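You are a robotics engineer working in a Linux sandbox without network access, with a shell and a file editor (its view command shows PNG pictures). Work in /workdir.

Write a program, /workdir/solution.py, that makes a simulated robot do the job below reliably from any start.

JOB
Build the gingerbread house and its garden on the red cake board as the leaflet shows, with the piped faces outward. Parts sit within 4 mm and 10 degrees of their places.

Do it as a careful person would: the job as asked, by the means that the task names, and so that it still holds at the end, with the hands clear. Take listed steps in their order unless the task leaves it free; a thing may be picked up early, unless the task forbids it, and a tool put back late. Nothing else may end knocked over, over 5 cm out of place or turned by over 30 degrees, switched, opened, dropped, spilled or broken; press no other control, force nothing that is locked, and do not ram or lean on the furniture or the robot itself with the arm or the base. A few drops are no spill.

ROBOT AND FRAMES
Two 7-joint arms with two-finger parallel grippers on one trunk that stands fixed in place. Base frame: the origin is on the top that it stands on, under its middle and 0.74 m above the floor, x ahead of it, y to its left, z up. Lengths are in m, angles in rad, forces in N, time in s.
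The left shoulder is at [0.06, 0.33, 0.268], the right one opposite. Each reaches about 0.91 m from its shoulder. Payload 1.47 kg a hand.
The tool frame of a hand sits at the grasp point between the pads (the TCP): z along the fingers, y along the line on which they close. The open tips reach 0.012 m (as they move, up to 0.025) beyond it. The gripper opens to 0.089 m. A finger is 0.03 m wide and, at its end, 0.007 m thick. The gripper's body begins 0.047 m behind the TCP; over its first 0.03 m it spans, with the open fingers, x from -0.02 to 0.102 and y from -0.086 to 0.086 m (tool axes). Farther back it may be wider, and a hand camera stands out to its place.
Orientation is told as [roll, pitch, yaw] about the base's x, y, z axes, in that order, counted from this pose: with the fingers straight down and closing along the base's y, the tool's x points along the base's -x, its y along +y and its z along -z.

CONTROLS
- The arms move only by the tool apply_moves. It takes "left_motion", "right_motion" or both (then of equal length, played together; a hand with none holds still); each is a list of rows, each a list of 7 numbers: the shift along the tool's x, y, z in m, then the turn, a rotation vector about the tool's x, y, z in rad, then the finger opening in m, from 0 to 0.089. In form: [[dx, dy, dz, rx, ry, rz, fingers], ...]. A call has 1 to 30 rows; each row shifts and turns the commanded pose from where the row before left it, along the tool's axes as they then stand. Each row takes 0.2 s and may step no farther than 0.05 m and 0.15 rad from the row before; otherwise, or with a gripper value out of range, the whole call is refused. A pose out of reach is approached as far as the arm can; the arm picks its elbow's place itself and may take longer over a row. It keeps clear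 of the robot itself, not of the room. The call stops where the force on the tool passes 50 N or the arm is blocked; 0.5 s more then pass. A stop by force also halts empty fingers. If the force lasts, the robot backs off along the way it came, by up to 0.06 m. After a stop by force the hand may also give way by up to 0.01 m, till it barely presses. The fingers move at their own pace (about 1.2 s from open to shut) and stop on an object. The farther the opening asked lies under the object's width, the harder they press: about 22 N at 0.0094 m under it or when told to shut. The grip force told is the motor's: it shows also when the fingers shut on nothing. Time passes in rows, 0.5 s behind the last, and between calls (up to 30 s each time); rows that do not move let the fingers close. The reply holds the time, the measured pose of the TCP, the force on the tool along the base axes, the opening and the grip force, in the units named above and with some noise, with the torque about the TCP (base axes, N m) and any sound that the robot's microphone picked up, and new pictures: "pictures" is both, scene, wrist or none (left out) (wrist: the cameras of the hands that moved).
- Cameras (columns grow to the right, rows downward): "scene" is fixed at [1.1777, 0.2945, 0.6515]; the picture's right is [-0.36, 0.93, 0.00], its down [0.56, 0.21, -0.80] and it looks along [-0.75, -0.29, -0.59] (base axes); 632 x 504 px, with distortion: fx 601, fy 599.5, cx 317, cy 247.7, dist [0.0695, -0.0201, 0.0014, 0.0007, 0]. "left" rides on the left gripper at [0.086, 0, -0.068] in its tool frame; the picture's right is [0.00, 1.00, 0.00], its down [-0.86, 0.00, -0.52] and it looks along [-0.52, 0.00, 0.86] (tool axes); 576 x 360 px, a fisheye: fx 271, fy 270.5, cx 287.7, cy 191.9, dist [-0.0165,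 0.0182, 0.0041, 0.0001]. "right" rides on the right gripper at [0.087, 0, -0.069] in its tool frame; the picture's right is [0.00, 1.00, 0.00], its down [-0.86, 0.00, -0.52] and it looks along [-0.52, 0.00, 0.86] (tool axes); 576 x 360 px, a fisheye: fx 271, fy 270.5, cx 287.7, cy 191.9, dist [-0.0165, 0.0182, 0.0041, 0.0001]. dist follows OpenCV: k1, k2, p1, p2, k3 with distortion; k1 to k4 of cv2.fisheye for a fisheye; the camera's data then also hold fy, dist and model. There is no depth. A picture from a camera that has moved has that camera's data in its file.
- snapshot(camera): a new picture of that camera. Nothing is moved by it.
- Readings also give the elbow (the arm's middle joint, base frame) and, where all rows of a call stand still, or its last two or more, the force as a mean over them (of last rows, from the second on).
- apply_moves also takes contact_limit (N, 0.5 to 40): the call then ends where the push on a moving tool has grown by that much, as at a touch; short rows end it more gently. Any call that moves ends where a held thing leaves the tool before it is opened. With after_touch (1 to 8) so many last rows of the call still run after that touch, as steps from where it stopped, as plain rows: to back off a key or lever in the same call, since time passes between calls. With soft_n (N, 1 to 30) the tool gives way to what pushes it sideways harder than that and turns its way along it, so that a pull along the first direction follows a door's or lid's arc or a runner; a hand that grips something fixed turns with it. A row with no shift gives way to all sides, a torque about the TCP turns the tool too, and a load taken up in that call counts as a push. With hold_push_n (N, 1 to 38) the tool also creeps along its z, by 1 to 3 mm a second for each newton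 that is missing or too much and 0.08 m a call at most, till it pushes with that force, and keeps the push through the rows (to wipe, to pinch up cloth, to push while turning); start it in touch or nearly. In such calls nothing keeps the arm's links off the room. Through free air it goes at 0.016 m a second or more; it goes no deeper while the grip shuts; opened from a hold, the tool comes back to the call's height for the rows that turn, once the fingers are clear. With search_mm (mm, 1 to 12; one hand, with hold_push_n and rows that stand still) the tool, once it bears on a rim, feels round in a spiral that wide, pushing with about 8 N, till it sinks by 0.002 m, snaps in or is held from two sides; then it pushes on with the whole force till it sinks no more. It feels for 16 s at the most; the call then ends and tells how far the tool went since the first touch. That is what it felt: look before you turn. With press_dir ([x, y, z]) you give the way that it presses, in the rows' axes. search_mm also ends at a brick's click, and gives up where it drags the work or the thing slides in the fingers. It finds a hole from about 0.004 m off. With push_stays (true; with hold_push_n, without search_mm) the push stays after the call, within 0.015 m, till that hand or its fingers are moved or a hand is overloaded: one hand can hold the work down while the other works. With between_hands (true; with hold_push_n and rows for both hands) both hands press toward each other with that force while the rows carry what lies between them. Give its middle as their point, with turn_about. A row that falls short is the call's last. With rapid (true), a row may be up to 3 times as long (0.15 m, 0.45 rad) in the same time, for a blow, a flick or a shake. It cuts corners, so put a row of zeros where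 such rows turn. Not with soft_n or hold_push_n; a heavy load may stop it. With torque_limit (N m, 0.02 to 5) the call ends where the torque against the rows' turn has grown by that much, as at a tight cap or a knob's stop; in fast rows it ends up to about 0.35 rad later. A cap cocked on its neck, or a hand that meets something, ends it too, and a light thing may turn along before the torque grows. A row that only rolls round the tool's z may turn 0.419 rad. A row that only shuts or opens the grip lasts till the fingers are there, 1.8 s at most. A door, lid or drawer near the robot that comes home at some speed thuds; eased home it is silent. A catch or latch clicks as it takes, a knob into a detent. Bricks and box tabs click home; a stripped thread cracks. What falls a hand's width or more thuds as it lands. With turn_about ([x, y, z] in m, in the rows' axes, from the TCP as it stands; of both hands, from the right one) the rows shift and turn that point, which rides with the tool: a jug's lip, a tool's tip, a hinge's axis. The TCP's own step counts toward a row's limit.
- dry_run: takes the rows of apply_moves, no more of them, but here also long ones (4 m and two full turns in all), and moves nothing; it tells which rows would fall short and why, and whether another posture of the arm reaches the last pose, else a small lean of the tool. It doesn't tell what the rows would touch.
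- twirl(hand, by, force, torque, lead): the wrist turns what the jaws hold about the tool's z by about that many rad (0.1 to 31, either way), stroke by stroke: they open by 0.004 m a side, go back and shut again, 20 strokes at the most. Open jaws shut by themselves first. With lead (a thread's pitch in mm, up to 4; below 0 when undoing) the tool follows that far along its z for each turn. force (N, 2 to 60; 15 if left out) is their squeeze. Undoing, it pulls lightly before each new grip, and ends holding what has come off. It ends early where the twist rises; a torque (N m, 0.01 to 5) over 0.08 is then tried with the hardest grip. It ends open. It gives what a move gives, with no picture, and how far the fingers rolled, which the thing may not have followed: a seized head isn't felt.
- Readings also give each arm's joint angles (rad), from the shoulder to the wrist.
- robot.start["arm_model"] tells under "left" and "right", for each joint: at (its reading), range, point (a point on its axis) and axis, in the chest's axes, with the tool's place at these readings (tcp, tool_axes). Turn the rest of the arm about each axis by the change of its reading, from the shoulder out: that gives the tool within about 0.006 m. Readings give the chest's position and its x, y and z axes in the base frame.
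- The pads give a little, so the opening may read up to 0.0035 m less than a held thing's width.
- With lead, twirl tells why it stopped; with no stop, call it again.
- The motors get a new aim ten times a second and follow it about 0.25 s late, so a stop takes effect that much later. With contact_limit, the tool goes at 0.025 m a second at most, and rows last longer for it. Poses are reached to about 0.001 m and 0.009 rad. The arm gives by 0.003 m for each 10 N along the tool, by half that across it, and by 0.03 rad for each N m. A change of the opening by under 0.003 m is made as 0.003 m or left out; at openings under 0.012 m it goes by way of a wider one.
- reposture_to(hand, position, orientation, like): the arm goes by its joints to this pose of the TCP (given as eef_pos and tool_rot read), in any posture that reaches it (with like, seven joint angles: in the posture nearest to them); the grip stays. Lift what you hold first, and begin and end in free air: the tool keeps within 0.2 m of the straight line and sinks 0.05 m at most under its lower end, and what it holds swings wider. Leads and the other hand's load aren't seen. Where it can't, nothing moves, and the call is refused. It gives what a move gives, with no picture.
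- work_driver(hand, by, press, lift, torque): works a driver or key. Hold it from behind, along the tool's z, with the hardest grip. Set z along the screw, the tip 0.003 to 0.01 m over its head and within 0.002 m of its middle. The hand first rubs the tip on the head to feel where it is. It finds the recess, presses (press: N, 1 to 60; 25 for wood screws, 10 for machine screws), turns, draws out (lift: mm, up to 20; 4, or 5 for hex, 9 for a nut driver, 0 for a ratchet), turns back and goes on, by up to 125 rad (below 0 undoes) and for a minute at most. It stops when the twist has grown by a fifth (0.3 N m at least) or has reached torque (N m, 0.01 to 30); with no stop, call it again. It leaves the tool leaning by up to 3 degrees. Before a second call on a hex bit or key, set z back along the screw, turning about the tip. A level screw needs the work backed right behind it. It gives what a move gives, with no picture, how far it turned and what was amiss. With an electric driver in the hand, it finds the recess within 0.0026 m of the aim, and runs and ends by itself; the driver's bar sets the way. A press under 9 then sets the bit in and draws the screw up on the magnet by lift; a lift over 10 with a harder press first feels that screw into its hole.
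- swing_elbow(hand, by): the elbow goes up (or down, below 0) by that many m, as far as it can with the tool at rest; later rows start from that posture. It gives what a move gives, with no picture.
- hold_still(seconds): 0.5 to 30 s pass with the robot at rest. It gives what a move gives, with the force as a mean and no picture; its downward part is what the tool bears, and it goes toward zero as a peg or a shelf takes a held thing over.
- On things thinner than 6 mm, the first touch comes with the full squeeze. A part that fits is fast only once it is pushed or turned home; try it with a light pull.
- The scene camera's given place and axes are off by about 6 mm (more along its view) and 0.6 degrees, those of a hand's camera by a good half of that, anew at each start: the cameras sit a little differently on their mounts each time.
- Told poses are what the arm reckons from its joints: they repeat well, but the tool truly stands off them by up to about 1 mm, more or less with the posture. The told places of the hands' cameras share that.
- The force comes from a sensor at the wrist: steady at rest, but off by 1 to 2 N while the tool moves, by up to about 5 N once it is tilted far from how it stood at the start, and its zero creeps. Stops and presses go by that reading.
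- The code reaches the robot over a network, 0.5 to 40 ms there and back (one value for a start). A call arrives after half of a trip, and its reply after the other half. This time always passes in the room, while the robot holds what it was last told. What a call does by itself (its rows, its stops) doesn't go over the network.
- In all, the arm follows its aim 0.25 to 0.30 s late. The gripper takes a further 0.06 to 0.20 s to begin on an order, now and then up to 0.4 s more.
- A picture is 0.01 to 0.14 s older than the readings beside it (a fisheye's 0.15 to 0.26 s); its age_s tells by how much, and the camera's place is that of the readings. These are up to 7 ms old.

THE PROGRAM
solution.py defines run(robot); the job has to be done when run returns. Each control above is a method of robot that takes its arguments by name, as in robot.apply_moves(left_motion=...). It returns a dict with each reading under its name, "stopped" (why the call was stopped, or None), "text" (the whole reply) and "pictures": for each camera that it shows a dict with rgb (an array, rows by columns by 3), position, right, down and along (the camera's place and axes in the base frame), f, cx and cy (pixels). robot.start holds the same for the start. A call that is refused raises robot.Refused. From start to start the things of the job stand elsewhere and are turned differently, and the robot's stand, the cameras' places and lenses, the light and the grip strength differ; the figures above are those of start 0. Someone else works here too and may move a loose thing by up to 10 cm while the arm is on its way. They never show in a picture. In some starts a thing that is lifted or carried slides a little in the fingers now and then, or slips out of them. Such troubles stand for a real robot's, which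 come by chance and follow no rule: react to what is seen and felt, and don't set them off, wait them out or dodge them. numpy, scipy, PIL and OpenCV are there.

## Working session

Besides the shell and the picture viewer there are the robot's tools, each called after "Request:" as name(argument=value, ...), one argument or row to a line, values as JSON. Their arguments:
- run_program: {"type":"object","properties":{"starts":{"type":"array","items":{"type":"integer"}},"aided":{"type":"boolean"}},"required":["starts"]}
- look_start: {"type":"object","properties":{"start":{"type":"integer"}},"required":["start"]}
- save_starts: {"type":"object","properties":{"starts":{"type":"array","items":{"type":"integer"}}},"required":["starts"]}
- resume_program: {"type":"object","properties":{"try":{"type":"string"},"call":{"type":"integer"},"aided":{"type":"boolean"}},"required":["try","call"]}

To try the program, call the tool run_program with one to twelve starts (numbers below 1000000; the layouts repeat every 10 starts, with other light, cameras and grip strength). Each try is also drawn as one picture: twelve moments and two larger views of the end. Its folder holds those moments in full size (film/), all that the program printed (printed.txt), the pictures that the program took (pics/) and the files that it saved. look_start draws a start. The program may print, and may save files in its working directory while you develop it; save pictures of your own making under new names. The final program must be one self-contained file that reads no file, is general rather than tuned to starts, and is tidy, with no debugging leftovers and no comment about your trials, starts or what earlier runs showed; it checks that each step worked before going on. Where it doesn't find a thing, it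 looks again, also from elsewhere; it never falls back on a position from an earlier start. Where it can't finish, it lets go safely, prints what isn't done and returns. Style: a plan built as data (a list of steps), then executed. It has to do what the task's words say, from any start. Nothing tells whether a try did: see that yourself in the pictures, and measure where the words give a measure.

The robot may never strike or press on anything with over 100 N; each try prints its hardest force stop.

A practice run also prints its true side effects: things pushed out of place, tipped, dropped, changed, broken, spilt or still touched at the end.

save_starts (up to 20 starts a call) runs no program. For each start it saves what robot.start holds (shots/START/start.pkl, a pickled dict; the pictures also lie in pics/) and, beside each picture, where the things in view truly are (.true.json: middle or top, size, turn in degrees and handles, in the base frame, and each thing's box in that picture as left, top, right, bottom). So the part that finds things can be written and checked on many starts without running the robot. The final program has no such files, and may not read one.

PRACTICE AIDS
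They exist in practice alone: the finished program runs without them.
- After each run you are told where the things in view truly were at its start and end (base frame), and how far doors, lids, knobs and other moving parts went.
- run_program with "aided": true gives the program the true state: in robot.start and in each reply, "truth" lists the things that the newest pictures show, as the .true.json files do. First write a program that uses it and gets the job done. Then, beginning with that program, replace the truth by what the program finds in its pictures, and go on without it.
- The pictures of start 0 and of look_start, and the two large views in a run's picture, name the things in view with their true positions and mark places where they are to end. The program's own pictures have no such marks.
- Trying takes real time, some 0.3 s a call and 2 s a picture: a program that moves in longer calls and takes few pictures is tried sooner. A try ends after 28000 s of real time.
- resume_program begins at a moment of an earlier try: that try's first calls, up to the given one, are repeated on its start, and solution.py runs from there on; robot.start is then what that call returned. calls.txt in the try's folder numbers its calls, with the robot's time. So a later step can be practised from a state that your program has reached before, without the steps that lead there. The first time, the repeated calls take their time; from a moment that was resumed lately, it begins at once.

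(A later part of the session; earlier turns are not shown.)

```bash
cd /workdir && cat src/a_geometry.py src/b_kit.py
```

```text
"""Builds the gingerbread house and its garden on the cake board, in the leaflet's order.

Every thing is modelled as convex pieces. The same models are fitted to the pictures to find
where things are, and checked against the hands to choose grasps and paths.
"""
from dataclasses import dataclass
from functools import lru_cache
from itertools import product

import cv2
import numpy as np
from scipy.ndimage import map_coordinates
from scipy.spatial import ConvexHull
from scipy.spatial.transform import Rotation

MM = 0.001
DEG = np.pi / 180
inv = np.linalg.inv
norm = np.linalg.norm


# ---------------------------------------------------------------- poses and solids

def pose(rotation=np.eye(3), position=(0, 0, 0)):
    matrix = np.eye(4)
    matrix[:3, :3] = rotation
    matrix[:3, 3] = position
    return matrix


def shift(x=0.0, y=0.0, z=0.0):
    """A translation, given in millimetres."""
    return pose(position=np.array([x, y, z]) * MM)


def turn(axis, degrees):
    return twist(np.r_[0, 0, 0, np.eye(3)["xyz".index(axis)] * degrees * DEG])


def twist(vector):
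    """The pose with this translation and rotation vector."""
    return pose(cv2.Rodrigues(np.array(vector[3:6], float))[0], vector[:3])


def rotvec(matrix):
    return Rotation.from_matrix(matrix[:3, :3]).as_rotvec()


def moved(matrix, points):
    return np.asarray(points) @ matrix[:3, :3].T + matrix[:3, 3]


def unit(vectors):
    return vectors / (norm(vectors, axis=-1, keepdims=True) + 1e-12)


def about(point, matrix):
    """The same motion, carried out about the given point."""
    return pose(position=point) @ matrix @ pose(position=-np.asarray(point))


def box(xs, ys, zs):
    return np.array(list(product(xs, ys, zs)), float)


def along_segment(a, b, spacing):
    count = max(1, int(round(norm(b - a) / spacing)))
    return a + np.outer((np.arange(count) + 0.5) / count, b - a)


class Shape:
    """A solid of convex pieces (corner lists in mm), with lines of piping on it."""

    def __init__(self, colour, pieces, piping=(), spacing=3.0):
        self.colour = colour
        pieces = [np.array(piece, float) * MM for piece in pieces]
        self.corners = np.vstack(pieces)
        self.low, self.high = self.corners.min(0), self.corners.max(0)
        self.centre = (self.low + self.high) / 2
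        self.radius = norm(self.corners - self.centre, axis=1).max()
        self.middles = np.array([(p.min(0) + p.max(0)) / 2 for p in pieces])
        self.radii = np.array([norm(p - m, axis=1).max() for p, m in zip(pieces, self.middles)])
        faces, edges = [], []
        for piece in pieces:
            hull = ConvexHull(piece)
            faces.append(np.unique(hull.equations.round(7), axis=0))
            for face, neighbours in enumerate(hull.neighbors):
                for corner, other in enumerate(neighbours):
                    normals = hull.equations[[face, other], :3]
                    if other > face and normals[0] @ normals[1] < 0.9999:
                        a, b = piece[np.delete(hull.simplices[face], corner)]
                        edges += [(p, unit(b - a), *normals) for p in along_segment(a, b, spacing * MM)]
        most = max(map(len, faces))
        self.planes = np.array([np.resize(planes, (most, 4)) for planes in faces])
        self.edges = np.array(edges)  # point, tangent and the two faces' normals
        self.points = np.vstack([self.corners, self.edges[:, 0]])
        strokes = [(a, b) for line in piping for a, b in zip(line[:-1] * MM, line[1:] * MM)]
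        self.piping = np.array([(p, unit(b - a)) for a, b in strokes
                                for p in along_segment(a, b, 4 * MM)]).reshape(-1, 2, 3)

    def cast(self, origin, rays):
        """How far each unit ray goes until it meets the solid."""
        depth = np.full(len(rays), np.inf)
        offsets = self.middles - origin
        ray, piece = np.nonzero((offsets ** 2).sum(1) - (rays @ offsets.T) ** 2 < self.radii ** 2)
        slope = np.einsum("pkj,pj->pk", self.planes[piece, :, :3], rays[ray]) + 1e-15
        reach = -(self.planes @ np.r_[origin, 1])[piece] / slope
        enter = np.where(slope < 0, reach, -np.inf).max(1)
        hit = (enter > 0) & (enter < np.where(slope > 0, reach, np.inf).min(1))
        np.minimum.at(depth, ray[hit], enter[hit])
        return depth

    def distance(self, points, limit):
        """Each point's distance from the solid (negative inside), up to the limit."""
        result = np.full(len(points), limit)
        near = np.nonzero(((points > self.low - limit) & (points < self.high + limit)).all(1))[0]
        point, piece = np.nonzero(norm(points[near, None] - self.middles, axis=2) < self.radii + limit)
        planes = self.planes[piece]
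        height = np.einsum("pkj,pj->pk", planes[..., :3], points[near[point]]) + planes[..., 3]
        np.minimum.at(result, near[point], height.max(1))
        return result


@dataclass(eq=False)
class Body:
    """A shape at a pose in the base frame."""
    shape: Shape
    pose: np.ndarray

    @property
    def centre(self):
        return moved(self.pose, self.shape.centre)

    @property
    def points(self):
        return moved(self.pose, self.shape.points)


def gap(body, others, limit=0.01):
    """The least distance between a body and the others, up to the limit."""
    least = limit
    for other in others:
        if norm(body.centre - other.centre) < body.shape.radius + other.shape.radius + limit:
            relative = inv(other.pose) @ body.pose
            least = min(least, other.shape.distance(moved(relative, body.shape.points), limit).min(),
                        body.shape.distance(moved(inv(relative), other.shape.points), limit).min())
    return least


def cast(bodies, origin, rays):
    """The index of the body that each ray meets first (-1 for none), and how far off."""
    depth, index = np.full(len(rays), np.inf), np.full(len(rays), -1)
    for number, body in enumerate(bodies):
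        offset = body.centre - origin
        near = np.nonzero(offset @ offset - (rays @ offset) ** 2 < body.shape.radius ** 2)[0]
        if len(near):
            reach = body.shape.cast(moved(inv(body.pose), origin), rays[near] @ body.pose[:3, :3])
            closer = reach < depth[near]
            depth[near[closer]], index[near[closer]] = reach[closer], number
    return index, depth


# ---------------------------------------------------------------- the kit (millimetres)
# Board frame: origin on the table under the board's middle, x along it, y toward its back.
# Part frame: origin in the middle of the foot, x along a biscuit, its piped face toward -y.

TRAY_TOP, BOARD_TOP, HALF_THICK, ROOF_PITCH = 10, 22, 3.5, 35
MIDDLE = 42.4  # y of the house's middle; its front gable stands at y = 0


def mirrored(points):
    return [(-x, z) for x, z in points]


def pair(points):
    return [points, mirrored(points)]


def symmetric(half):
    return half + mirrored(half)[::-1]


def arc(z, radius, start, stop):
    return [(radius * np.cos(a), z + radius * np.sin(a)) for a in np.arange(start, stop + 1, 30) * DEG]


def window(left, right, low, high):
    return [(left, low), (right, low), (right, high), (left, high), (left, low)]


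def biscuit(colour, outlines, lines, piped_faces=(-1,)):
    pieces = [[(x, y, z) for x, z in outline for y in (-HALF_THICK, HALF_THICK)] for outline in outlines]
    piping = [np.array([(x, face * (HALF_THICK + 0.4), z) for x, z in line])
              for line in lines for face in piped_faces]
    return Shape(colour, pieces, piping)


def lathed(profile):
    return [(r * np.cos(a), r * np.sin(a), z) for r, z in profile for a in np.arange(0, 360, 20) * DEG]


def bead(x, y, length, heading=0, floor=BOARD_TOP):
    section = symmetric([(3, 0), (3, 5.5), (1.2, 8)])
    corners = [(end, across, z) for across, z in section for end in (-length / 2, length / 2)]
    return moved(turn("z", heading), corners) + (x, y, floor)


def slot(x, y, length, heading=0, floor=BOARD_TOP):
    dx, dy, _ = moved(turn("z", heading), (0, 6.9, 0))
    return [bead(x + side * dx, y + side * dy, length, heading, floor) for side in (-1, 1)]


def ring(x, y):
    section = [(13.7 + 3 * np.cos(a), 0, 2.4 + 3 * np.sin(a)) for a in np.arange(-45, 226, 45) * DEG]
    return [np.vstack([moved(turn("z", a + step), section) for step in (0, 22.5)]) + (x, y, BOARD_TOP)
            for a in np.arange(0, 360, 22.5)]


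def icing_guides():
    pieces = [bead(0, 6.9, 80), bead(0, -15, 24), *slot(0, 2 * MIDDLE, 64)]
    for side in (-1, 1):
        pieces += [bead(side * 31.2, -6.9, 17.6), *slot(side * 46.5, MIDDLE, 48, 90), *slot(side * 90, -85, 48),
                   *slot(side * 82, MIDDLE, 16), *slot(side * 118, MIDDLE, 16),
                   *ring(side * 27, -48.2), *ring(side * 27, -88.2)]
        stops = [(53.4, 0), (53.4, 2 * MIDDLE), (18.4, -10), (68.6, MIDDLE), (131.4, MIDDLE),
                 (56.6, -85), (123.4, -85)]
        pieces += [bead(side * x, y, 10, 90) for x, y in stops]
    return Shape("white", pieces, spacing=5)


def tree(outlines):
    chevrons = [[(7, 20), (14.5, 15), (22, 17)], [(7, 34), (12, 29), (17, 31)], [(7, 48.5), (9.7, 44), (12, 46)]]
    return biscuit("green", outlines, [line for chevron in chevrons for line in pair(chevron)], (-1, 1))


GABLE = biscuit("ginger",
                [symmetric([(50, 0), (50, 60), (0, 95)]),
                 *pair([(50, 43), (60.2, 44.6), (57.3, 54.9), (50, 60)]),
                 *pair([(60.2, 44.6), (68.4, 57), (61.9, 61.4), (57.3, 54.9)])],
                [arc(66, 10, 0, 360), *pair(window(25, 41, 20, 40))])
SIDE = biscuit("ginger", [window(-38, 38, 0, 52)], pair(window(8, 28, 16, 38)))
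ROOF = biscuit("ginger", [window(-57.5, 57.5, 0, 66)],
               [[(-50 + 6.25 * k, z + sign * 9 * (k % 2 == 0)) for k in range(17)]
                for z in (15, 33, 51) for sign in (-1, 1)])
DOOR = biscuit("chocolate", [[(-15, 0), (15, 0)] + arc(31, 15, 0, 180)],
               [[(11, 4)] + arc(31, 11, 0, 180) + [(-11, 4)]])
POSTS = (-22.5, -7.5, 7.5, 22.5)
FENCE = biscuit("ginger", [[(x - 7.5, 0), (x + 7.5, 0), (x + 7.5, 26.5), (x, 33.5), (x - 7.5, 26.5)] for x in POSTS],
                [[(-27, 19), (27, 19)]] + [[(x, 11), (x, 28)] for x in POSTS], (-1, 1))
FORKED_TREE = tree([window(-4, 4, 0, 40), *pair([(4, 0), (28, 0), (28, 8), (8.8, 66), (5.5, 66), (4, 63)])])
POINTED_TREE = tree([symmetric([(4, 40.5), (4, 76.8), (1.5, 84)]),
                     *pair([(5.5, 0), (28, 0), (28, 8), (4, 76.8), (4, 3)])])
WAFER = Shape("wafer", [[(z, x, y + 9) for x, y, z in lathed([(9, -55), (9, 55)])]], spacing=5)
YELLOW_DROP, PURPLE_DROP = (Shape(colour, [lathed([(10, 0), (9.7, 14), (6, 21.5)])])
                            for colour in ("yellow", "purple"))
BOARD = Shape("red", [box((-140, 140), (-110, 110), (TRAY_TOP, BOARD_TOP))], spacing=8)
GUIDES = icing_guides()
TRAY = Shape("teal", [box((-386, 386), (-186, 149), (0, TRAY_TOP))], spacing=25)
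TABLE = Shape("grey", [box((-800, 800), (-240, 500), (-30, 0))], spacing=100)
LEAFLET = Shape("grey", [[(x, y, z) for x in (-280, 300) for y, z in ((165, 0), (400, 0), (400, 290), (300, 290))]],
                spacing=30)

# How the kit is packed on its tray: shape, x, y and the length of its rack.
PACKING = [(DOOR, -340, 40, 22), (WAFER, 0, -165, 0),
           (PURPLE_DROP, -250, -155, 0), (YELLOW_DROP, -190, -155, 0),
           (PURPLE_DROP, 190, -155, 0), (YELLOW_DROP, 250, -155, 0)]
PACKING += [(shape, side * x, y, rack) for side in (-1, 1) for shape, x, y, rack in (
    (GABLE, 235, 105, 80), (ROOF, 235, 40, 80), (SIDE, 205, -25, 54),
    (FORKED_TREE, 305, -25, 42), (POINTED_TREE, 295, -90, 42), (FENCE, 200, -90, 42))]
RACKS = Shape("teal", [piece for _, x, y, rack in PACKING if rack for piece in slot(x, y, rack, floor=TRAY_TOP)],
              spacing=10)
```

```bash
cd /workdir && cat src/c_vision.py src/d_arms.py
```

```text
# ---------------------------------------------------------------- seeing

# Hue in degrees and how far a thing's hue may lie from it.
HUES = {"red": (-4, 14), "ginger": (22, 12), "wafer": (38, 10), "yellow": (45, 12),
        "green": (115, 40), "teal": (187, 35), "purple": (270, 45)}
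EDGE_LOSS = 0.35  # pixels by which the blur eats into an outline


def ramp(value, zero, one):
    return np.clip((value - zero) / (one - zero), 0, 1)


def likeness(rgb, colour):
    """How much each pixel looks like the colour, from 0 to 1."""
    red, green, blue = np.moveaxis(rgb, -1, 0)
    a, b, value = red - (green + blue) / 2, (green - blue) * 0.866, np.maximum(np.maximum(red, green), blue)
    saturation = np.hypot(a, b) / (value + 15)
    if colour == "white":
        return ramp(saturation, 0.5, 0.12) * ramp(value, 35, 65)
    if colour == "chocolate":
        return ramp(value, 110, 70) * ramp(a / (value + 15), 0, 0.15)
    hue, spread = HUES[colour]
    off = np.abs((np.arctan2(b, a) / DEG - hue + 180) % 360 - 180)
    return ramp(off, 1.4 * spread, 0.5 * spread) * ramp(saturation, 0.18, 0.38)


class Camera:
    """What is learnt about a camera: how it sits on its mount, and its colour cast."""

    def __init__(self):
        self.mount, self.gains = np.eye(4), np.ones(3, np.float32)


class View:
    """One picture. The hands are those of the moment it was taken, for they hide things."""

    def __init__(self, picture, camera, hands=()):
        self.lens, self.camera, self.hands = picture, camera, list(hands)
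        u, _, vt = np.linalg.svd(np.array([picture["right"], picture["down"], picture["along"]]).T)
        self.told = pose(u @ vt, picture["position"])
        self.raw = np.asarray(picture["rgb"], np.float32)
        self.size = np.array(self.raw.shape[1::-1])
        self.focal = np.array([picture["f"], picture.get("fy", picture["f"])])
        self.middle = np.array([picture["cx"], picture["cy"]])
        self.fisheye = picture.get("model") == "fisheye"

    @property
    def pose(self):
        return self.told @ self.camera.mount

    def distort(self, ideal):
        k = self.lens.get("dist", np.zeros(5))
        r2 = (ideal ** 2).sum(-1, keepdims=True)
        if self.fisheye:
            return ideal * (1 + r2 * (k[0] + r2 * (k[1] + r2 * (k[2] + r2 * k[3]))))
        r2, skew = np.minimum(r2, 2), np.array([k[3], k[2]])
        return ideal * (1 + r2 * (k[0] + r2 * (k[1] + r2 * k[4])) + 2 * (ideal @ skew)[..., None]) + r2 * skew

    def project(self, points):
        local = moved(inv(self.pose), points)
        if self.fisheye:
            aside = norm(local[..., :2], axis=-1, keepdims=True) + 1e-12
            ideal = local[..., :2] / aside * np.arctan2(aside, local[..., 2:])
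        else:
            ideal = local[..., :2] / np.maximum(local[..., 2:], 1e-3)
        return self.distort(ideal) * self.focal + self.middle

    def rays(self, pixels):
        seen = (pixels - self.middle) / self.focal
        ideal = seen
        for _ in range(5):
            ideal = ideal + seen - self.distort(ideal)
        aside = norm(ideal, axis=-1, keepdims=True) + 1e-12
        ahead = aside / np.tan(aside) if self.fisheye else np.ones_like(aside)
        return unit(np.concatenate([ideal, ahead], -1)) @ self.pose[:3, :3].T

    def inside(self, pixels, margin=3):
        framed = ((pixels > margin) & (pixels < self.size - 1 - margin)).all(-1)
        return framed & (norm((pixels - self.middle) / self.focal, axis=-1) < 1.05)

    def cast(self, bodies, pixels):
        return cast(bodies + self.hands, self.pose[:3, 3], self.rays(pixels))

    def colours(self, pixels):
        spots = [pixels[..., 1], pixels[..., 0]]
        return np.stack([map_coordinates(self.raw[..., c], spots, order=1, mode="nearest")
                         for c in range(3)], -1) * self.camera.gains

    def on_level(self, pixels, height):
        origin, rays = self.pose[:3, 3], self.rays(pixels)
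        return origin + rays * (height - origin[2]) / np.minimum(rays[..., 2:], -1e-3)


class Marks:
    """The points of a body's outline and piping that a view should show."""

    def __init__(self, view, body, scene):
        self.view, self.body = view, body
        shape, eye = body.shape, moved(inv(body.pose), view.pose[:3, 3])
        facing = np.einsum("nj,nfj->nf", unit(eye - shape.edges[:, 0]), shape.edges[:, 2:])
        outline = shape.edges[facing[:, 0] * facing[:, 1] < 0, :2]
        piping = shape.piping[unit(eye - shape.piping[:, 0])[:, 1] * np.sign(shape.piping[:, 0, 1]) > 0.25]
        self.lines = np.concatenate([outline, piping])
        self.piped = np.arange(len(self.lines)) >= len(outline)
        self.keep(view.inside(self.in_picture()[0]))
        pixels, normals = self.in_picture()
        bodies = [body] + [other for other in scene if other is not body]
        (ahead, depth_ahead), (behind, depth_behind) = (view.cast(bodies, pixels + s * normals) for s in (1, -1))
        self.lines[ahead == 0, 1] *= -1  # the normals now point out of the body
        beyond = np.where(ahead == 0, behind, ahead)
        unlike = np.array([other.shape.colour != shape.colour for other in bodies + view.hands] + [True])
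        distance = norm(self.lines[:, 0] - eye, axis=1)
        free = np.where(ahead == 0, depth_behind, depth_ahead) > distance * (1 - 4 / view.focal[0])
        edge = ((ahead == 0) != (behind == 0)) & unlike[beyond] & free
        self.keep(np.where(self.piped, (ahead == 0) & (behind == 0), edge))

    def keep(self, chosen):
        self.lines, self.piped = self.lines[chosen], self.piped[chosen]

    @property
    def points(self):
        return moved(self.body.pose, self.lines[:, 0])

    def in_picture(self):
        pixels = self.view.project(self.points)
        along = self.view.project(moved(self.body.pose, self.lines[:, 0] + 1e-4 * self.lines[:, 1])) - pixels
        return pixels, unit(along)[:, ::-1] * (1, -1)

    def search(self, reach):
        """Looks across each mark, so many pixels either way, for its edge or line of icing."""
        pixels, self.normals = self.in_picture()
        steps = np.arange(-2 * reach - 6, 2 * reach + 7) / 2
        spots = pixels[:, None] + steps[:, None] * self.normals[:, None]
        along = 0.6 * self.normals[:, None, ::-1] * (1, -1)
        rgb = (self.view.colours(spots + along) + self.view.colours(spots - along)) / 2

        def at(profile, offset):
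            return profile[:, 6 + offset:profile.shape[1] - 6 + offset]

        like, pale = likeness(rgb, self.body.shape.colour), rgb.min(-1)
        leaving = (np.maximum(at(like, -2), at(like, -4)) - (at(like, 3) + at(like, 6)) / 2).clip(0)
        change = norm(at(rgb, 1) - at(rgb, -1) + at(rgb, 2) - at(rgb, -2), axis=-1)
        ridge = (at(pale, 0) - np.maximum(at(pale, -5), at(pale, 5))) / (at(pale, 0) + 10)
        strength = np.where(self.piped[:, None], ramp(ridge, 0.02, 0.25), leaving)
        peak = np.where(self.piped[:, None], at(pale, -1) + at(pale, 0) + at(pale, 1), change)
        crest = (peak[:, 1:-1] >= peak[:, :-2]) & (peak[:, 1:-1] > peak[:, 2:])
        offsets = steps[7:-7]
        strength = strength[:, 1:-1] * crest
        best = np.argmax(strength * np.sqrt(peak[:, 1:-1]) * np.exp(-(offsets / reach) ** 2), axis=1)
        rows = np.arange(len(best))
        before, top, after = (peak[rows, best + k] for k in range(3))
        offset = offsets[best] + ((after - before) / (4 * np.abs(2 * top - before - after) + 1e-6)).clip(-0.3, 0.3)
        self.found = pixels + (offset + EDGE_LOSS * ~self.piped)[:, None] * self.normals
        self.strength = ramp(strength[rows, best], 0.15, 0.6)

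    def misses(self):
        """How far each mark lies from what was found, in pixels."""
        return ((self.view.project(self.points) - self.found) * self.normals).sum(1)

    def slopes(self):
        """How the misses grow as the marks move in the room."""
        pixels = self.view.project(self.points[:, None] + 1e-5 * np.eye(4, 3))
        return np.einsum("nkj,nj->nk", pixels[:, :3] - pixels[:, 3:], self.normals) / 1e-5


class Unknown:
    """A small rigid motion to be fitted: of bodies, of views, of both together, or of a camera on its mount.

    The spreads (mm along and degrees about the frame's axes) tell how large it may well be."""

    def __init__(self, frame, mm, degrees, bodies=(), views=(), camera=None):
        self.frame, self.bodies, self.views, self.camera = frame, bodies, views, camera
        self.spread = np.r_[np.ones(3) * mm * MM, np.ones(3) * degrees * DEG] + 1e-9
        self.total = np.zeros(6)

    def columns(self, marks, slopes):
        sign = (marks.body in self.bodies) - (marks.view in self.views or marks.view.camera is self.camera)
        if not sign:
            return np.zeros((len(slopes), 6))
        frame = marks.view.pose if self.camera else self.frame
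        local = slopes @ frame[:3, :3]
        return sign * np.hstack([local, np.cross(moved(inv(frame), marks.points), local)])

    def advance(self, step):
        self.total += step
        if self.camera:
            self.camera.mount = self.camera.mount @ twist(step)
            return
        motion = self.frame @ twist(step) @ inv(self.frame)
        self.frame = motion @ self.frame
        for body in self.bodies:
            body.pose = motion @ body.pose
        for view in self.views:
            view.told = motion @ view.told


def fit(views, bodies, scene, unknowns, reaches):
    """Adjusts the unknowns till the bodies' marks lie on the pictures' edges. Returns the marks."""
    prior = np.concatenate([unknown.spread for unknown in unknowns]) ** -2.0
    for reach in reaches:
        found = [Marks(view, body, scene) for view in views for body in bodies]
        found = [marks for marks in found if len(marks.lines)]
        for marks in found:
            marks.search(reach)
        for tolerance in (reach, reach / 2, reach / 3, reach / 4):
            normal = np.diag(prior)
            pull = prior * np.concatenate([unknown.total for unknown in unknowns])
            for marks in found:
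                misses, slopes = marks.misses(), marks.slopes()
                jacobian = np.hstack([unknown.columns(marks, slopes) for unknown in unknowns])
                weights = marks.strength / (1 + (misses / tolerance) ** 2)
                normal += jacobian.T @ (jacobian * weights[:, None])
                pull += jacobian.T @ (misses * weights)
            for unknown, step in zip(unknowns, -np.linalg.solve(normal, pull).reshape(-1, 6)):
                unknown.advance(step)
    return found


def agreement(found, body):
    """The share of a body's marks that the pictures bear out, and the number of its marks."""
    hits = [(marks.strength > 0.2) & (np.abs(marks.misses()) < 1.3) for marks in found if marks.body is body]
    return (np.concatenate(hits).mean(), sum(map(len, hits))) if hits else (0.0, 0)


def find_board(view):
    """The board's rough pose from the red patch on the teal tray, or None."""
    pixels = np.stack(np.meshgrid(*(np.arange(n, dtype=float) for n in view.size)), -1)
    rgb = cv2.GaussianBlur(view.raw * view.camera.gains, (0, 0), 1)
    red = cv2.morphologyEx((likeness(rgb, "red") > 0.5).astype(np.uint8), cv2.MORPH_OPEN, np.ones((3, 3)))
    count, labels = cv2.connectedComponents(cv2.dilate(red, np.ones((5, 5))))
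    teal = rgb[..., 0] < 0.9 * rgb[..., 1:].mean(-1)
    rim = cv2.dilate(labels.astype(np.float32), np.ones((11, 11))).astype(int)
    if count < 2:
        return None
    patch = 1 + np.argmax(np.bincount(rim[teal], minlength=count)[1:])
    spots = view.on_level(pixels[(labels == patch) & (red > 0)], BOARD_TOP * MM)
    (x, y), (length, width), angle = cv2.minAreaRect(spots[:, :2].astype(np.float32) / MM)
    if not (200 < max(length, width) < 360 and 150 < min(length, width)):
        return None
    board = shift(x, y) @ turn("z", angle + 90 * (length < width))
    guides = GUIDES.middles
    white = cv2.GaussianBlur(likeness(rgb, "white"), (0, 0), 3)

    def whiteness(candidate):
        return map_coordinates(white, view.project(moved(candidate, guides)).T[::-1], order=1).sum()

    return max((board @ turn("z", a) for a in (0, 90, 180, 270)), key=whiteness)


# ---------------------------------------------------------------- the hands

def fingertip(opening):
    """How far the tips reach beyond the tool point, in mm."""
    return np.sqrt(55 ** 2 - (opening / 2 - 9) ** 2) - 30


@lru_cache(maxsize=None)
def hand_shape(opening):
    half, tip = opening / 2, fingertip(opening)
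    finger = [box((-15.5, 15.5), (half, half + 7), (tip - 40, tip)),
              np.vstack([box((-9, 9), (half + 6, half + 7), (tip - 1,)),
                         box((-9, 9), (half + 6, half + 13), (tip - 48, tip - 8))]),
              np.vstack([box((-14, 14), (half + 3, half + 17), (tip - 42,)),
                         box((-14, 14), (half + 3, min(half + 50, 86)), (tip - 80, tip - 62))])]
    body = [np.vstack([box((-22, 22), (-54, 54), (-46,)), box((-38, 38), (-54, 54), (-150,))]),
            np.vstack([box((72, 105), (-14, 14), (-62, -95)), box((30, 35), (-14, 14), (-110, -130))]),
            lathed([(48, -150), (48, -290)])]
    return Shape("black", finger + [piece * (1, -1, 1) for piece in finger] + body, spacing=6)


def downward(heading, lean=0.0):
    """The tool pointing down with its camera toward the heading, the fingers leaning that way."""
    return turn("z", heading) @ turn("x", 180) @ turn("y", lean)


def between(start, end, share):
    return pose((start @ twist(np.r_[0, 0, 0, rotvec(inv(start) @ end) * share]))[:3, :3],
                start[:3, 3] + share * (end[:3, 3] - start[:3, 3]))


def apart(a, b):
    """The distance (mm) and the angle (degrees) between two poses."""
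    return np.array([norm(a[:3, 3] - b[:3, 3]) / MM, norm(rotvec(inv(a) @ b)) / DEG])


def in_steps(poses, mm, degrees):
    """The poses after the first, with as many between them as keep each step that short."""
    steps = []
    for start, end in zip(poses, poses[1:]):
        count = max(1, int(np.ceil((apart(start, end) / (mm, degrees)).max())))
        steps += [between(start, end, (k + 1) / count) for k in range(count)]
    return steps


class Hitch(Exception):
    """A step did not go as planned."""


class Link:
    """The robot, with its newest readings."""

    def __init__(self, robot):
        self.robot, self.readings = robot, dict(robot.start)

    def call(self, control, **arguments):
        try:
            reply = getattr(self.robot, control)(**arguments)
        except self.robot.Refused as refusal:
            raise Hitch(f"{control} was refused: {refusal}") from refusal
        self.readings.update(reply)
        return reply


class Aim:
    """The commanded pose, from which rows count. It is never told, so it is filtered out of the readings."""
    SCATTER = np.diag([(0.3 * MM) ** 2] * 3 + [(0.3 * DEG) ** 2] * 3)

    def __init__(self, reading):
        self.pose, self.doubt = reading, 2 * self.SCATTER

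    def advance(self, end):
        lever = np.eye(6)
        lever[:3, 3:] = np.cross(np.eye(3), end[:3, 3] - self.pose[:3, 3]).T
        self.pose, self.doubt = end, lever @ self.doubt @ lever.T + self.SCATTER / 100

    def correct(self, reading):
        gain = self.doubt @ inv(self.doubt + self.SCATTER)
        miss = np.r_[reading[:3, 3] - self.pose[:3, 3], rotvec(reading @ inv(self.pose))]
        self.pose = about(self.pose[:3, 3], twist(gain @ miss)) @ self.pose
        self.doubt = self.doubt - gain @ self.doubt


class Arm:
    def __init__(self, link, side):
        self.link, self.side, self.camera = link, side, Camera()
        model = link.readings["arm_model"][side]
        self.shoulder = np.add(link.readings["chest position"], model["point"][0])
        self.sense = np.sign(model["axis"][0][2])
        self.aim = Aim(self.told)
        self.error = np.eye(4)  # takes the told pose to the one that the camera sees
        self.opening = min(self.width, 89)
        self.load, self.hold = None, np.eye(4)  # the part in the fingers and its pose in the tool's frame

    def reading(self, name):
        return np.array(self.link.readings[f"{self.side}_{name}"])

    @property
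    def told(self):
        return pose(Rotation.from_euler("xyz", self.reading("tool_rot")).as_matrix(),
                    self.reading("eef_pos")) @ downward(180)

    @property
    def tool(self):
        return self.error @ self.told

    @property
    def width(self):
        return float(self.reading("width")) / MM

    @property
    def hand(self):
        return Body(hand_shape(round(self.width)), self.tool)

    def bearing(self, tool):
        x, y, _ = tool[:3, 3] - self.shoulder
        return np.arctan2(y, x)

    def wrist(self, tool):
        """The tool's tilt from straight down (a rotation vector) and its roll from the middle of its range."""
        axis = np.cross((0, 0, -1), tool[:3, 2])
        tilt = unit(axis) * np.arctan2(norm(axis), -tool[2, 2])
        level = twist(np.r_[0, 0, 0, -tilt]) @ tool
        return np.r_[tilt, (np.arctan2(level[1, 0], level[0, 0]) - self.bearing(tool) + np.pi) % (2 * np.pi) - np.pi]

    def sweep(self, *stops):
        """Poses through the stops, the first at the present roll, that turn the wrist the way its range allows."""
        wrists = [self.wrist(stop) for stop in stops]
        roll = -self.sense * self.reading("joint angles")[6]
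        wrists[0][3] += 2 * np.pi * round((roll - wrists[0][3]) / (2 * np.pi))
        poses = [stops[0]]
        for start, end, first, last in zip(stops, stops[1:], wrists, wrists[1:]):
            for share in np.linspace(0, 1, 2 + int(norm(last - first) / 0.8))[1:]:
                place, wrist = pose(position=between(start, end, share)[:3, 3]), first + share * (last - first)
                heading = (self.bearing(place) + wrist[3]) / DEG
                poses.append(place @ twist(np.r_[0, 0, 0, wrist[:3]]) @ downward(heading))
        return poses

    def strain(self, tool):
        """How awkward a pose is: 0 when easy, 1 near the end of the reach or of the wrist's range."""
        wrist = moved(inv(tool @ shift(z=-247)), self.shoulder)
        reach = np.hypot(wrist[2], norm(wrist[:2]) - 0.076)
        outward = tool[:2, 2] @ unit((tool[:3, 3] - self.shoulder)[:2])
        return (max(0, (reach - 0.55) / 0.07) ** 2 + max(0, (0.24 - reach) / 0.08) ** 2
                + max(0, (abs(self.wrist(tool)[3]) - 2.2) / 0.7) ** 2 + max(0, (outward - 0.5) / 0.4) ** 2)

    def rows(self, poses):
        return [[*map(float, np.r_[step[:3, 3], rotvec(step)]), self.opening * MM]
                for step in (inv(a) @ b for a, b in zip([self.aim.pose] + poses, poses))]

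    def reaches(self, poses):
        reply = self.link.call("dry_run", **{f"{self.side}_motion": self.rows(poses)})
        return "fall short" not in reply["text"]

    def follow(self, poses, mm=25, degrees=8, **options):
        """Moves through the poses in rows of at most that size. Tells whether it got to the end."""
        steps = in_steps([self.aim.pose] + [inv(self.error) @ p for p in poses], mm, degrees)
        for first in range(0, len(steps), 30):
            batch = steps[first:first + 30]
            reply = self.link.call("apply_moves", **{f"{self.side}_motion": self.rows(batch)}, **options)
            arrived = not reply["stopped"] and (apart(self.told, batch[-1]) < 6).all()
            if arrived:
                self.aim.advance(batch[-1])
                self.aim.correct(self.told)
            else:
                self.aim = Aim(self.told)
            if self.load:
                self.load.pose = self.tool @ self.hold
            if not arrived:
                return False
        return True

    def feel(self, poses, mm=5, force=3.0):
        """Moves slowly and stops at a touch."""
        return self.follow(poses, mm, 4, contact_limit=force)

    def set_fingers(self, opening):
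        self.opening = float(np.clip(opening, 0, 89))
        self.link.call("apply_moves", **{f"{self.side}_motion": self.rows([self.aim.pose] * 3)})

    def raise_elbow(self):
        """Puts the elbow straight above the line to the hand, where it is clear of the room."""
        if abs(self.reading("joint angles")[2]) > 0.35:
            like = [self.sense * self.bearing(self.told), 0, 0, 1.8, 0, 1.3, -self.sense * self.wrist(self.told)[3]]
            self.link.call("reposture_to", hand=self.side, position=self.reading("eef_pos").tolist(),
                           orientation=self.reading("tool_rot").tolist(), like=list(map(float, like)))
            self.aim = Aim(self.told)
```

```bash
cd /workdir && cat src/e_plan.py src/f_builder.py src/z_debug.py
```

```text
# ---------------------------------------------------------------- the plan

@dataclass(eq=False)
class Grip:
    tool: np.ndarray  # in the part's frame
    width: float
    cost: float


def grip(tips, heading, width, lean=0.0, cost=0.0):
    """A grip from above with the fingertips at that point of the part."""
    return Grip(shift(*tips) @ downward(heading, lean) @ shift(z=-fingertip(width)), width, cost + abs(lean) / 100)


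def by_faces(height):
    return [grip((0, 0, height + abs(lean) / 6), heading, 2 * HALF_THICK, lean)
            for heading in (0, 180) for lean in (0, -15, 15)]


@dataclass(eq=False)
class Kind:
    """A kind of part: how to hold it and which turns leave it looking the same."""
    name: str
    grips: list
    symmetries: tuple = (np.eye(4),)
    squeeze: float = 10.0  # how far under the part's width the fingers are told to close


EITHER_WAY = (np.eye(4), turn("z", 180))
ANY_WAY = tuple(turn("z", a) for a in range(0, 360, 45))
DROP_GRIPS = [grip((0, 0, 7.5 + abs(lean) / 4), 0, 20, lean) for lean in (0, 15)]
KINDS = {
    GABLE: Kind("gable", by_faces(66)),
    SIDE: Kind("side panel", by_faces(28)),
    DOOR: Kind("door", [grip((0, -12.5, 13), -90, 30, -8), grip((0, -12.5, 13), 90, 30, 8)]),
    ROOF: Kind("roof panel", by_faces(52), (np.eye(4), shift(z=66) @ turn("y", 180))),
    WAFER: Kind("wafer roll", [grip((0, 0, 5.5), 0, 18)], EITHER_WAY, 3.0),
    FORKED_TREE: Kind("forked tree", by_faces(32), EITHER_WAY),
    POINTED_TREE: Kind("pointed tree", by_faces(68), EITHER_WAY),
    FENCE: Kind("fence", by_faces(12), EITHER_WAY),
    YELLOW_DROP: Kind("yellow drop", DROP_GRIPS, ANY_WAY, 3.0),
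    PURPLE_DROP: Kind("purple drop", DROP_GRIPS, ANY_WAY, 3.0),
}


@dataclass(eq=False)
class Step:
    """Sets a part of this shape at a place on the board. The entry leads there, in the place's frame:
    the part is measured in the fingers at its first pose and let go at its last."""
    name: str
    shape: Shape
    place: np.ndarray
    entry: tuple = (shift(z=15), shift(z=0.2))


def on_board(x, y, heading=0, z=0):
    return shift(x, y, BOARD_TOP + z) @ turn("z", heading)


def on_hooks(side):
    return on_board(side * 57.3, MIDDLE, side * 90, 54.9) @ turn("x", ROOF_PITCH - 90) @ shift(y=-HALF_THICK)


ASKEW = (shift(z=70) @ turn("z", 30), shift(z=13) @ turn("z", 30), shift(z=11), shift(z=0.2))
FROM_FRONT = (shift(0, -10, 15), shift(0, -0.2, 11), shift(0, -0.2, 0.2))
ONTO_SLOPE = (shift(0, -12, 8), shift(0, -0.8, 3), shift(0, -0.8, 0.5))
# The finger under the second roof panel has to pass over the first one's upper edge.
OVER_RIDGE = tuple(offset @ turn("x", 12) for offset in ONTO_SLOPE[:2] + (shift(0, -0.8, 1.8),))
CROSSWISE = (shift(z=72), shift(z=44), shift(z=29), shift(z=0.2))
SIDES = (("left", -1), ("right", 1))

PLAN = [
    Step("front gable", GABLE, on_board(0, 0)),
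    Step("back gable", GABLE, on_board(0, 2 * MIDDLE, 180)),
    *[Step(f"{name} side panel", SIDE, on_board(side * 46.5, MIDDLE, side * 90), ASKEW) for name, side in SIDES],
    Step("door", DOOR, on_board(0, -8), FROM_FRONT),
    Step("right roof panel", ROOF, on_hooks(1), ONTO_SLOPE),
    Step("left roof panel", ROOF, on_hooks(-1), OVER_RIDGE),
    Step("wafer roll on the ridge", WAFER, on_board(0, MIDDLE, 90, 95), (shift(z=12), shift(z=0.6))),
    *[Step(f"{name} forked tree", FORKED_TREE, on_board(side * 100, MIDDLE)) for name, side in SIDES],
    *[Step(f"{name} pointed tree", POINTED_TREE, on_board(side * 100, MIDDLE, 90), CROSSWISE) for name, side in SIDES],
    *[Step(f"{name} fence", FENCE, on_board(side * 90, -85)) for name, side in SIDES],
    Step("back left drop", YELLOW_DROP, on_board(-27, -48.2)),
    Step("back right drop", PURPLE_DROP, on_board(27, -48.2)),
    Step("front left drop", PURPLE_DROP, on_board(-27, -88.2)),
    Step("front right drop", YELLOW_DROP, on_board(27, -88.2)),
]

# Where each hand waits and watches the board, and from where it measures the board first (board frame).
LOOKOUTS = {"right": shift(-200, -215, 150) @ downward(-125), "left": shift(290, 50, 170) @ downward(5)}
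SURVEYS = {"right": [(-60, -70, -110), (60, 20, -20), (-30, 80, 90), (-150, 0, 150)],
           "left": [(130, 20, 10), (60, -80, -70), (-80, -50, -150), (-60, 70, -220)]}


# ---------------------------------------------------------------- building

@dataclass(eq=False)
class Move:
    """One way to bring a part to its goal."""
    arm: Arm
    grip: Grip
    pick: np.ndarray  # the tool in the part's frame
    goal: np.ndarray  # the part's pose in the place's frame


class Builder:
    def __init__(self, robot):
        self.link = Link(robot)
        self.arms = [Arm(self.link, side) for side in ("left", "right")]
        self.scene_camera = Camera()
        self.board, self.guides = Body(BOARD, np.eye(4)), Body(GUIDES, np.eye(4))
        self.tray, self.racks = Body(TRAY, np.eye(4)), Body(RACKS, np.eye(4))
        self.room = [Body(TABLE, np.eye(4)), Body(LEAFLET, np.eye(4))]
        self.parts = [Body(shape, shift(x, y, TRAY_TOP)) for shape, x, y, _ in PACKING]
        self.scene = [self.board, self.guides, self.tray, self.racks, *self.parts]
        self.placed = {}

    # ------------------------------------------------------------ looking

    def photograph(self):
        rows = {f"{arm.side}_motion": arm.rows([arm.aim.pose]) for arm in self.arms}
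        pictures = self.link.call("apply_moves", **rows, pictures="both")["pictures"]
        hands = [arm.hand for arm in self.arms]
        views = [View(pictures[arm.side], arm.camera, hands) for arm in self.arms]
        for arm in self.arms:
            arm.error = np.eye(4)
            if arm.load:
                arm.load.pose = arm.tool @ arm.hold
        return views + [View(pictures["scene"], self.scene_camera, hands)]

    def look(self, part, mm, degrees):
        """Measures the hands against the board, and the part. Tells how well the pictures bear the part out."""
        views = self.photograph()
        told = [view.told for view in views]
        unknowns = [Unknown(pose(position=arm.tool[:3, 3]), 0.6, 0.05, [arm.load] if arm.load else [], [view])
                    for arm, view in zip(self.arms, views)]
        unknowns.append(Unknown(self.board.pose, 0.3, 0, views=views[2:]))
        unknowns.append(Unknown(part.pose @ pose(position=part.shape.centre), mm, degrees, [part]))
        found = fit(views, [self.board, self.guides, part], self.scene, unknowns, (6, 4, 3))
        for arm, view, before in zip(self.arms, views, told):
            arm.error = view.told @ inv(before)
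            if arm.load:
                arm.hold = inv(arm.tool) @ arm.load.pose
        return agreement(found, part)[0]

    def survey(self):
        """Finds the kit, and how each camera sits on its mount."""
        view = View(self.link.readings["pictures"]["scene"], self.scene_camera, [arm.hand for arm in self.arms])
        board = find_board(view)
        for body in self.scene + self.room:
            body.pose = board @ body.pose
        self.calibrate([view], (12, 6, 3))
        views = []
        for arm in self.arms:
            self.travel(arm, self.board.pose @ shift(z=130) @ LOOKOUTS[arm.side])
            arm.raise_elbow()
        for arm in self.arms:
            for x, y, heading in SURVEYS[arm.side]:
                self.travel(arm, self.board.pose @ shift(x, y, 135) @ downward(heading))
                reply = self.link.call("apply_moves", **{f"{arm.side}_motion": arm.rows([arm.aim.pose])}, pictures="wrist")
                views.append(View(reply["pictures"][arm.side], arm.camera, [a.hand for a in self.arms]))
            self.park(arm)
        self.calibrate(views + self.photograph(), (20, 12, 6, 3, 3))

    def calibrate(self, views, reaches):
        cameras = dict.fromkeys(view.camera for view in views)
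        unknowns = [Unknown(self.board.pose, (20, 20, 0), (0, 0, 5), self.scene + self.room)]
        unknowns += [Unknown(None, 5, 0.6, camera=camera) for camera in cameras]
        unknowns += [Unknown(self.board.pose, 0.4, 0.02, views=[view for view in views if view.camera is camera])
                     for camera in cameras]
        unknowns += [Unknown(view.pose, 0.1, 0.02, views=[view]) for view in views]
        return fit(views, [self.board, self.guides, *self.parts], self.scene, unknowns, reaches)

    # ------------------------------------------------------------ moving

    def obstacles(self, arm, *ignored):
        hands = [other.hand for other in self.arms if other is not arm]
        return [body for body in self.scene + self.room + hands if body not in ignored]

    def route(self, arm, end):
        """Poses across to above the end, at the lowest height that is clear of everything."""
        start, others = arm.tool, self.obstacles(arm, arm.load)
        carried = [Body(hand_shape(round(max(arm.width, arm.opening))), np.eye(4))]
        carried += [Body(arm.load.shape, arm.hold)] if arm.load else []
        for level in np.arange(min(start[2, 3], end[2, 3]), 0.4, 0.012):
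            across = arm.sweep(*(pose(position=(0, 0, max(0, level - p[2, 3]))) @ p for p in (start, end)))
            if all(gap(Body(body.shape, tool @ body.pose), others, 0.012) >= 0.012
                   for tool in [across[0]] + in_steps(across, 18, 10) for body in carried):
                return across
        raise Hitch("no free way for the hand")

    def travel(self, arm, end):
        across = self.route(arm, end)
        if not arm.follow(across, 20 if arm.load else 35):
            raise Hitch("the hand was held up on its way")
        if apart(across[-1], end)[0] > 0.5 and not arm.feel([end]):
            raise Hitch("the hand met something on its way down")

    def park(self, arm):
        lookout = self.board.pose @ LOOKOUTS[arm.side]
        if apart(arm.tool, lookout)[0] > 10:
            arm.opening = 70
            self.travel(arm, lookout)
            arm.raise_elbow()

    # ------------------------------------------------------------ one step

    def effort(self, arm, tool, opening, others):
        """What it costs to have the hand there; infinite where it does not fit."""
        strain = arm.strain(tool)
        if strain > 2:
            return np.inf
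        room = min(gap(Body(hand_shape(round(opening)), tool @ shift(z=-back)), others, 0.004) for back in (0, 15))
        return strain + (0.004 - room) * 100 if room > 0.0003 else np.inf

    def choose(self, part, step):
        kind, place, options = KINDS[part.shape], self.board.pose @ step.place, []
        for arm, grip in product(self.arms, kind.grips):
            others = [body for body in self.scene + self.room if body is not part]
            picks = [(self.effort(arm, part.pose @ s @ grip.tool, grip.width + 14, others), s) for s in kind.symmetries]
            if min(cost for cost, _ in picks) == np.inf:
                continue
            puts = [(self.effort(arm, place @ step.entry[-1] @ s @ grip.tool, grip.width + 6, others), s)
                    for s in kind.symmetries]
            for (pick_cost, first), (put_cost, last) in product(picks, puts):
                turning = apart(part.pose @ first, place @ last)[1] / 1000
                distance = norm(part.centre - (self.board.pose @ LOOKOUTS[arm.side])[:3, 3])
                options.append((pick_cost + put_cost + grip.cost + turning + distance,
                                Move(arm, grip, first @ grip.tool, last @ inv(first))))
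        for cost, move in sorted(options, key=lambda option: option[0])[:8]:
            pick, put = part.pose @ move.pick, place @ step.entry[-1] @ move.goal @ move.pick
            lifted = shift(z=60) @ pick
            path = move.arm.sweep(move.arm.told, lifted, pick, lifted, shift(z=40) @ put, put)
            if cost < np.inf and move.arm.reaches(path):
                return move
        raise Hitch("no hand can bring the part to its place")

    def pick(self, part, move):
        arm, kind = move.arm, KINDS[part.shape]
        depth = fingertip(move.grip.width) - moved(inv(move.pick), part.shape.corners)[:, 2].min() / MM
        above = move.pick @ shift(z=-depth - 14)
        arm.opening = move.grip.width + 16
        self.travel(arm, part.pose @ above)
        if self.look(part, (3, 2, 0.2), (1, 0.2, 2)) < 0.45:
            raise Hitch("the part is not where it was")
        if not arm.feel([part.pose @ above, part.pose @ move.pick]):
            raise Hitch("the fingers met something")
        arm.set_fingers(move.grip.width - kind.squeeze)
        if not -3.5 < arm.width - move.grip.width < 2:
            raise Hitch("the fingers did not close on the part")
        hold = inv(arm.tool) @ part.pose
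        hold[1, 3] = inv(move.pick)[1, 3]
        arm.load, arm.hold = part, hold
        arm.follow([shift(z=14) @ arm.tool], 5)

    def put(self, step, move):
        arm, part = move.arm, move.arm.load

        def tools():
            return [self.board.pose @ step.place @ offset @ move.goal @ inv(arm.hold) for offset in step.entry]

        self.travel(arm, tools()[0])
        stage = 0
        for force in (5, 8, 8, 12):
            if self.look(part, (2, 0.5, 2), (0.5, 3, 0.5)) < 0.45:
                raise Hitch("the part is not in the fingers as it was")
            path = tools()
            arm.feel(path[stage:], 3, force)
            if apart(arm.tool, path[-1])[0] < 1.8:
                break
            stage = max([0] + [k for k, tool in enumerate(path[:-1]) if tool[2, 3] > arm.tool[2, 3] + 2 * MM])
            arm.follow([path[stage]], 5)
        else:
            raise Hitch("the part does not go in")
        arm.set_fingers(move.grip.width + 6)
        arm.load, part.pose = None, self.board.pose @ step.place @ move.goal
        depth = fingertip(move.grip.width) - moved(inv(move.pick), part.shape.corners)[:, 2].min() / MM
        arm.follow([arm.tool @ shift(z=-depth - 14)], 6)

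    def carry_out(self, step):
        free = [part for part in self.parts if part.shape is step.shape and part not in self.placed.values()]
        part = min(free, key=lambda body: round(norm(body.centre - (self.board.pose @ step.place)[:3, 3]), 2))
        move = self.choose(part, step)
        self.pick(part, move)
        self.put(step, move)
        self.park(move.arm)
        self.look(part, 2, 3)
        self.placed[step] = part


def run(robot):
    builder = Builder(robot)
    builder.survey()
    for step in PLAN:
        builder.carry_out(step)
    for arm in builder.arms:
        builder.park(arm)


# ======== DEBUG
import pickle, time, traceback
np.set_printoptions(precision=2, suppress=True, linewidth=200)
_LOG = []; _S = {'n': 0, 't': 0.0, 'b': None, 'f': None, 'k': 0}
def _p(*a):
    print(f"[{_S['n']:3d} {_S['t']:6.1f}]", *a, file=_S['f'], flush=True)
def _six(M): return np.r_[M[:3, 3] / MM, rotvec(M) / DEG].round(1)
def _name(b): return KINDS[b.shape].name if b.shape in KINDS else b.shape.colour
_call = Link.call
def _call2(self, control, **a):
    try: r = _call(self, control, **a)
    except Hitch as e:
        _LOG.append((control, a, str(e))); _p('REFUSED', e); raise
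    _LOG.append((control, a, r)); _S['n'] += 1; _S['t'] = r.get('time_s', _S['t'])
    if control == 'dry_run':
        if 'every row' not in r['text']: _p('   dry', r['text'][:300])
    elif not a.get('pictures'):
        for h in ('left', 'right'):
            if h + '_motion' in a or a.get('hand') == h:
                B = inv(_S['b'].board.pose)
                _p('     ', control[:5], h[0], len(a.get(h + '_motion', [])), 'c%g' % a['contact_limit'] if 'contact_limit' in a else '', (moved(B, r[h + '_eef_pos']) / MM).round(1), 'q', np.round(r[h + '_joint angles'], 1),
                   'F', (B[:3, :3] @ r[h + '_contact_force']).round(1), 'w', round(r[h + '_width'] / MM, 1), r[h + '_grip_force'], ('TOUCH ' + r['stopped'][11:17] if 'as much as was asked' in r['stopped'] else r['stopped']) if r['stopped'] else '', {k: v for k, v in r.items() if k not in self.robot.start and not any(x in k for x in ('truth', 'joints allow', 'mean force', 'stopped in'))} or '')
    return r
Link.call = _call2
_fit = fit
def fit(views, bodies, scene, unknowns, reaches, *a, **k):
    t = time.process_time(); found = _fit(views, bodies, scene, unknowns, reaches, *a, **k)
    if any(b.shape is BOARD for b in bodies):
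        _p('   fit', round(time.process_time() - t, 1), 's', ' '.join(str(np.r_[u.total[:3] / MM, u.total[3:] / DEG].round(1)[:3 if u.views else 6]) for u in unknowns[:5]),
           '|', ' '.join(_name(b)[:5] + ':' + ','.join('%.2f/%d' % agreement([m for m in found if m.view is v], b) for v in views) for b in bodies[1:3]))
    return found
def _wrap(name, after):
    f = getattr(Builder, name)
    def g(self, *a, **k):
        _S['b'] = self
        if name == 'carry_out': _p('STEP', a[0].name)
        try: r = f(self, *a, **k)
        except Hitch as e:
            if not hasattr(e, 'told'): e.told = 1; _p('HITCH in', name, e); print('HITCH', _S['n'], name, e)
            raise
        if after: after(self, r, *a)
        return r
    setattr(Builder, name, g)
def _done(self, r, step, *a):
    if step in self.placed:
        part = self.placed[step]
        _p('PLACED', step.name, min((_six(inv(self.board.pose @ step.place) @ part.pose @ s) for s in KINDS[part.shape].symmetries), key=norm))
_wrap('carry_out', _done)
_wrap('survey', lambda s, r: _p('SURVEY', _six(s.board.pose), [_six(c.mount) for c in (s.arms[0].camera, s.arms[1].camera, s.scene_camera)]))
_wrap('choose', lambda s, m, *a: m and _p('  move', m.arm.side, _six(m.pick), _six(m.goal)))
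for _n in ('pick', 'put', 'park'): _wrap(_n, None)
_photo = Builder.photograph
def _photo2(self, *a, **k):
    views = _photo(self, *a, **k)
    _LOG[-1][1]['state'] = dict(board=self.board.pose, tray=self.tray.pose, poses=[p.pose for p in self.parts], loads=[self.parts.index(x.load) if x.load else None for x in self.arms],
                                mounts=[v.camera.mount for v in views], gains=[v.camera.gains for v in views], placed={s.name: self.parts.index(p) for s, p in self.placed.items()},
                                by=[f.name for f in traceback.extract_stack()[-6:-1]])
    return views
Builder.photograph = _photo2
_run = run
def run(robot):
    _S['f'] = open('log.txt', 'w'); t = time.time()
    try: _run(robot)
    except Exception:
        _p(traceback.format_exc()); print(traceback.format_exc()[-160:])
    finally:
        if type(robot).__name__ != 'Fake': pickle.dump((robot.start, _LOG), open('log.pkl', 'wb'))
        print('real', round(time.time() - t), 'cpu', round(time.process_time()))
```

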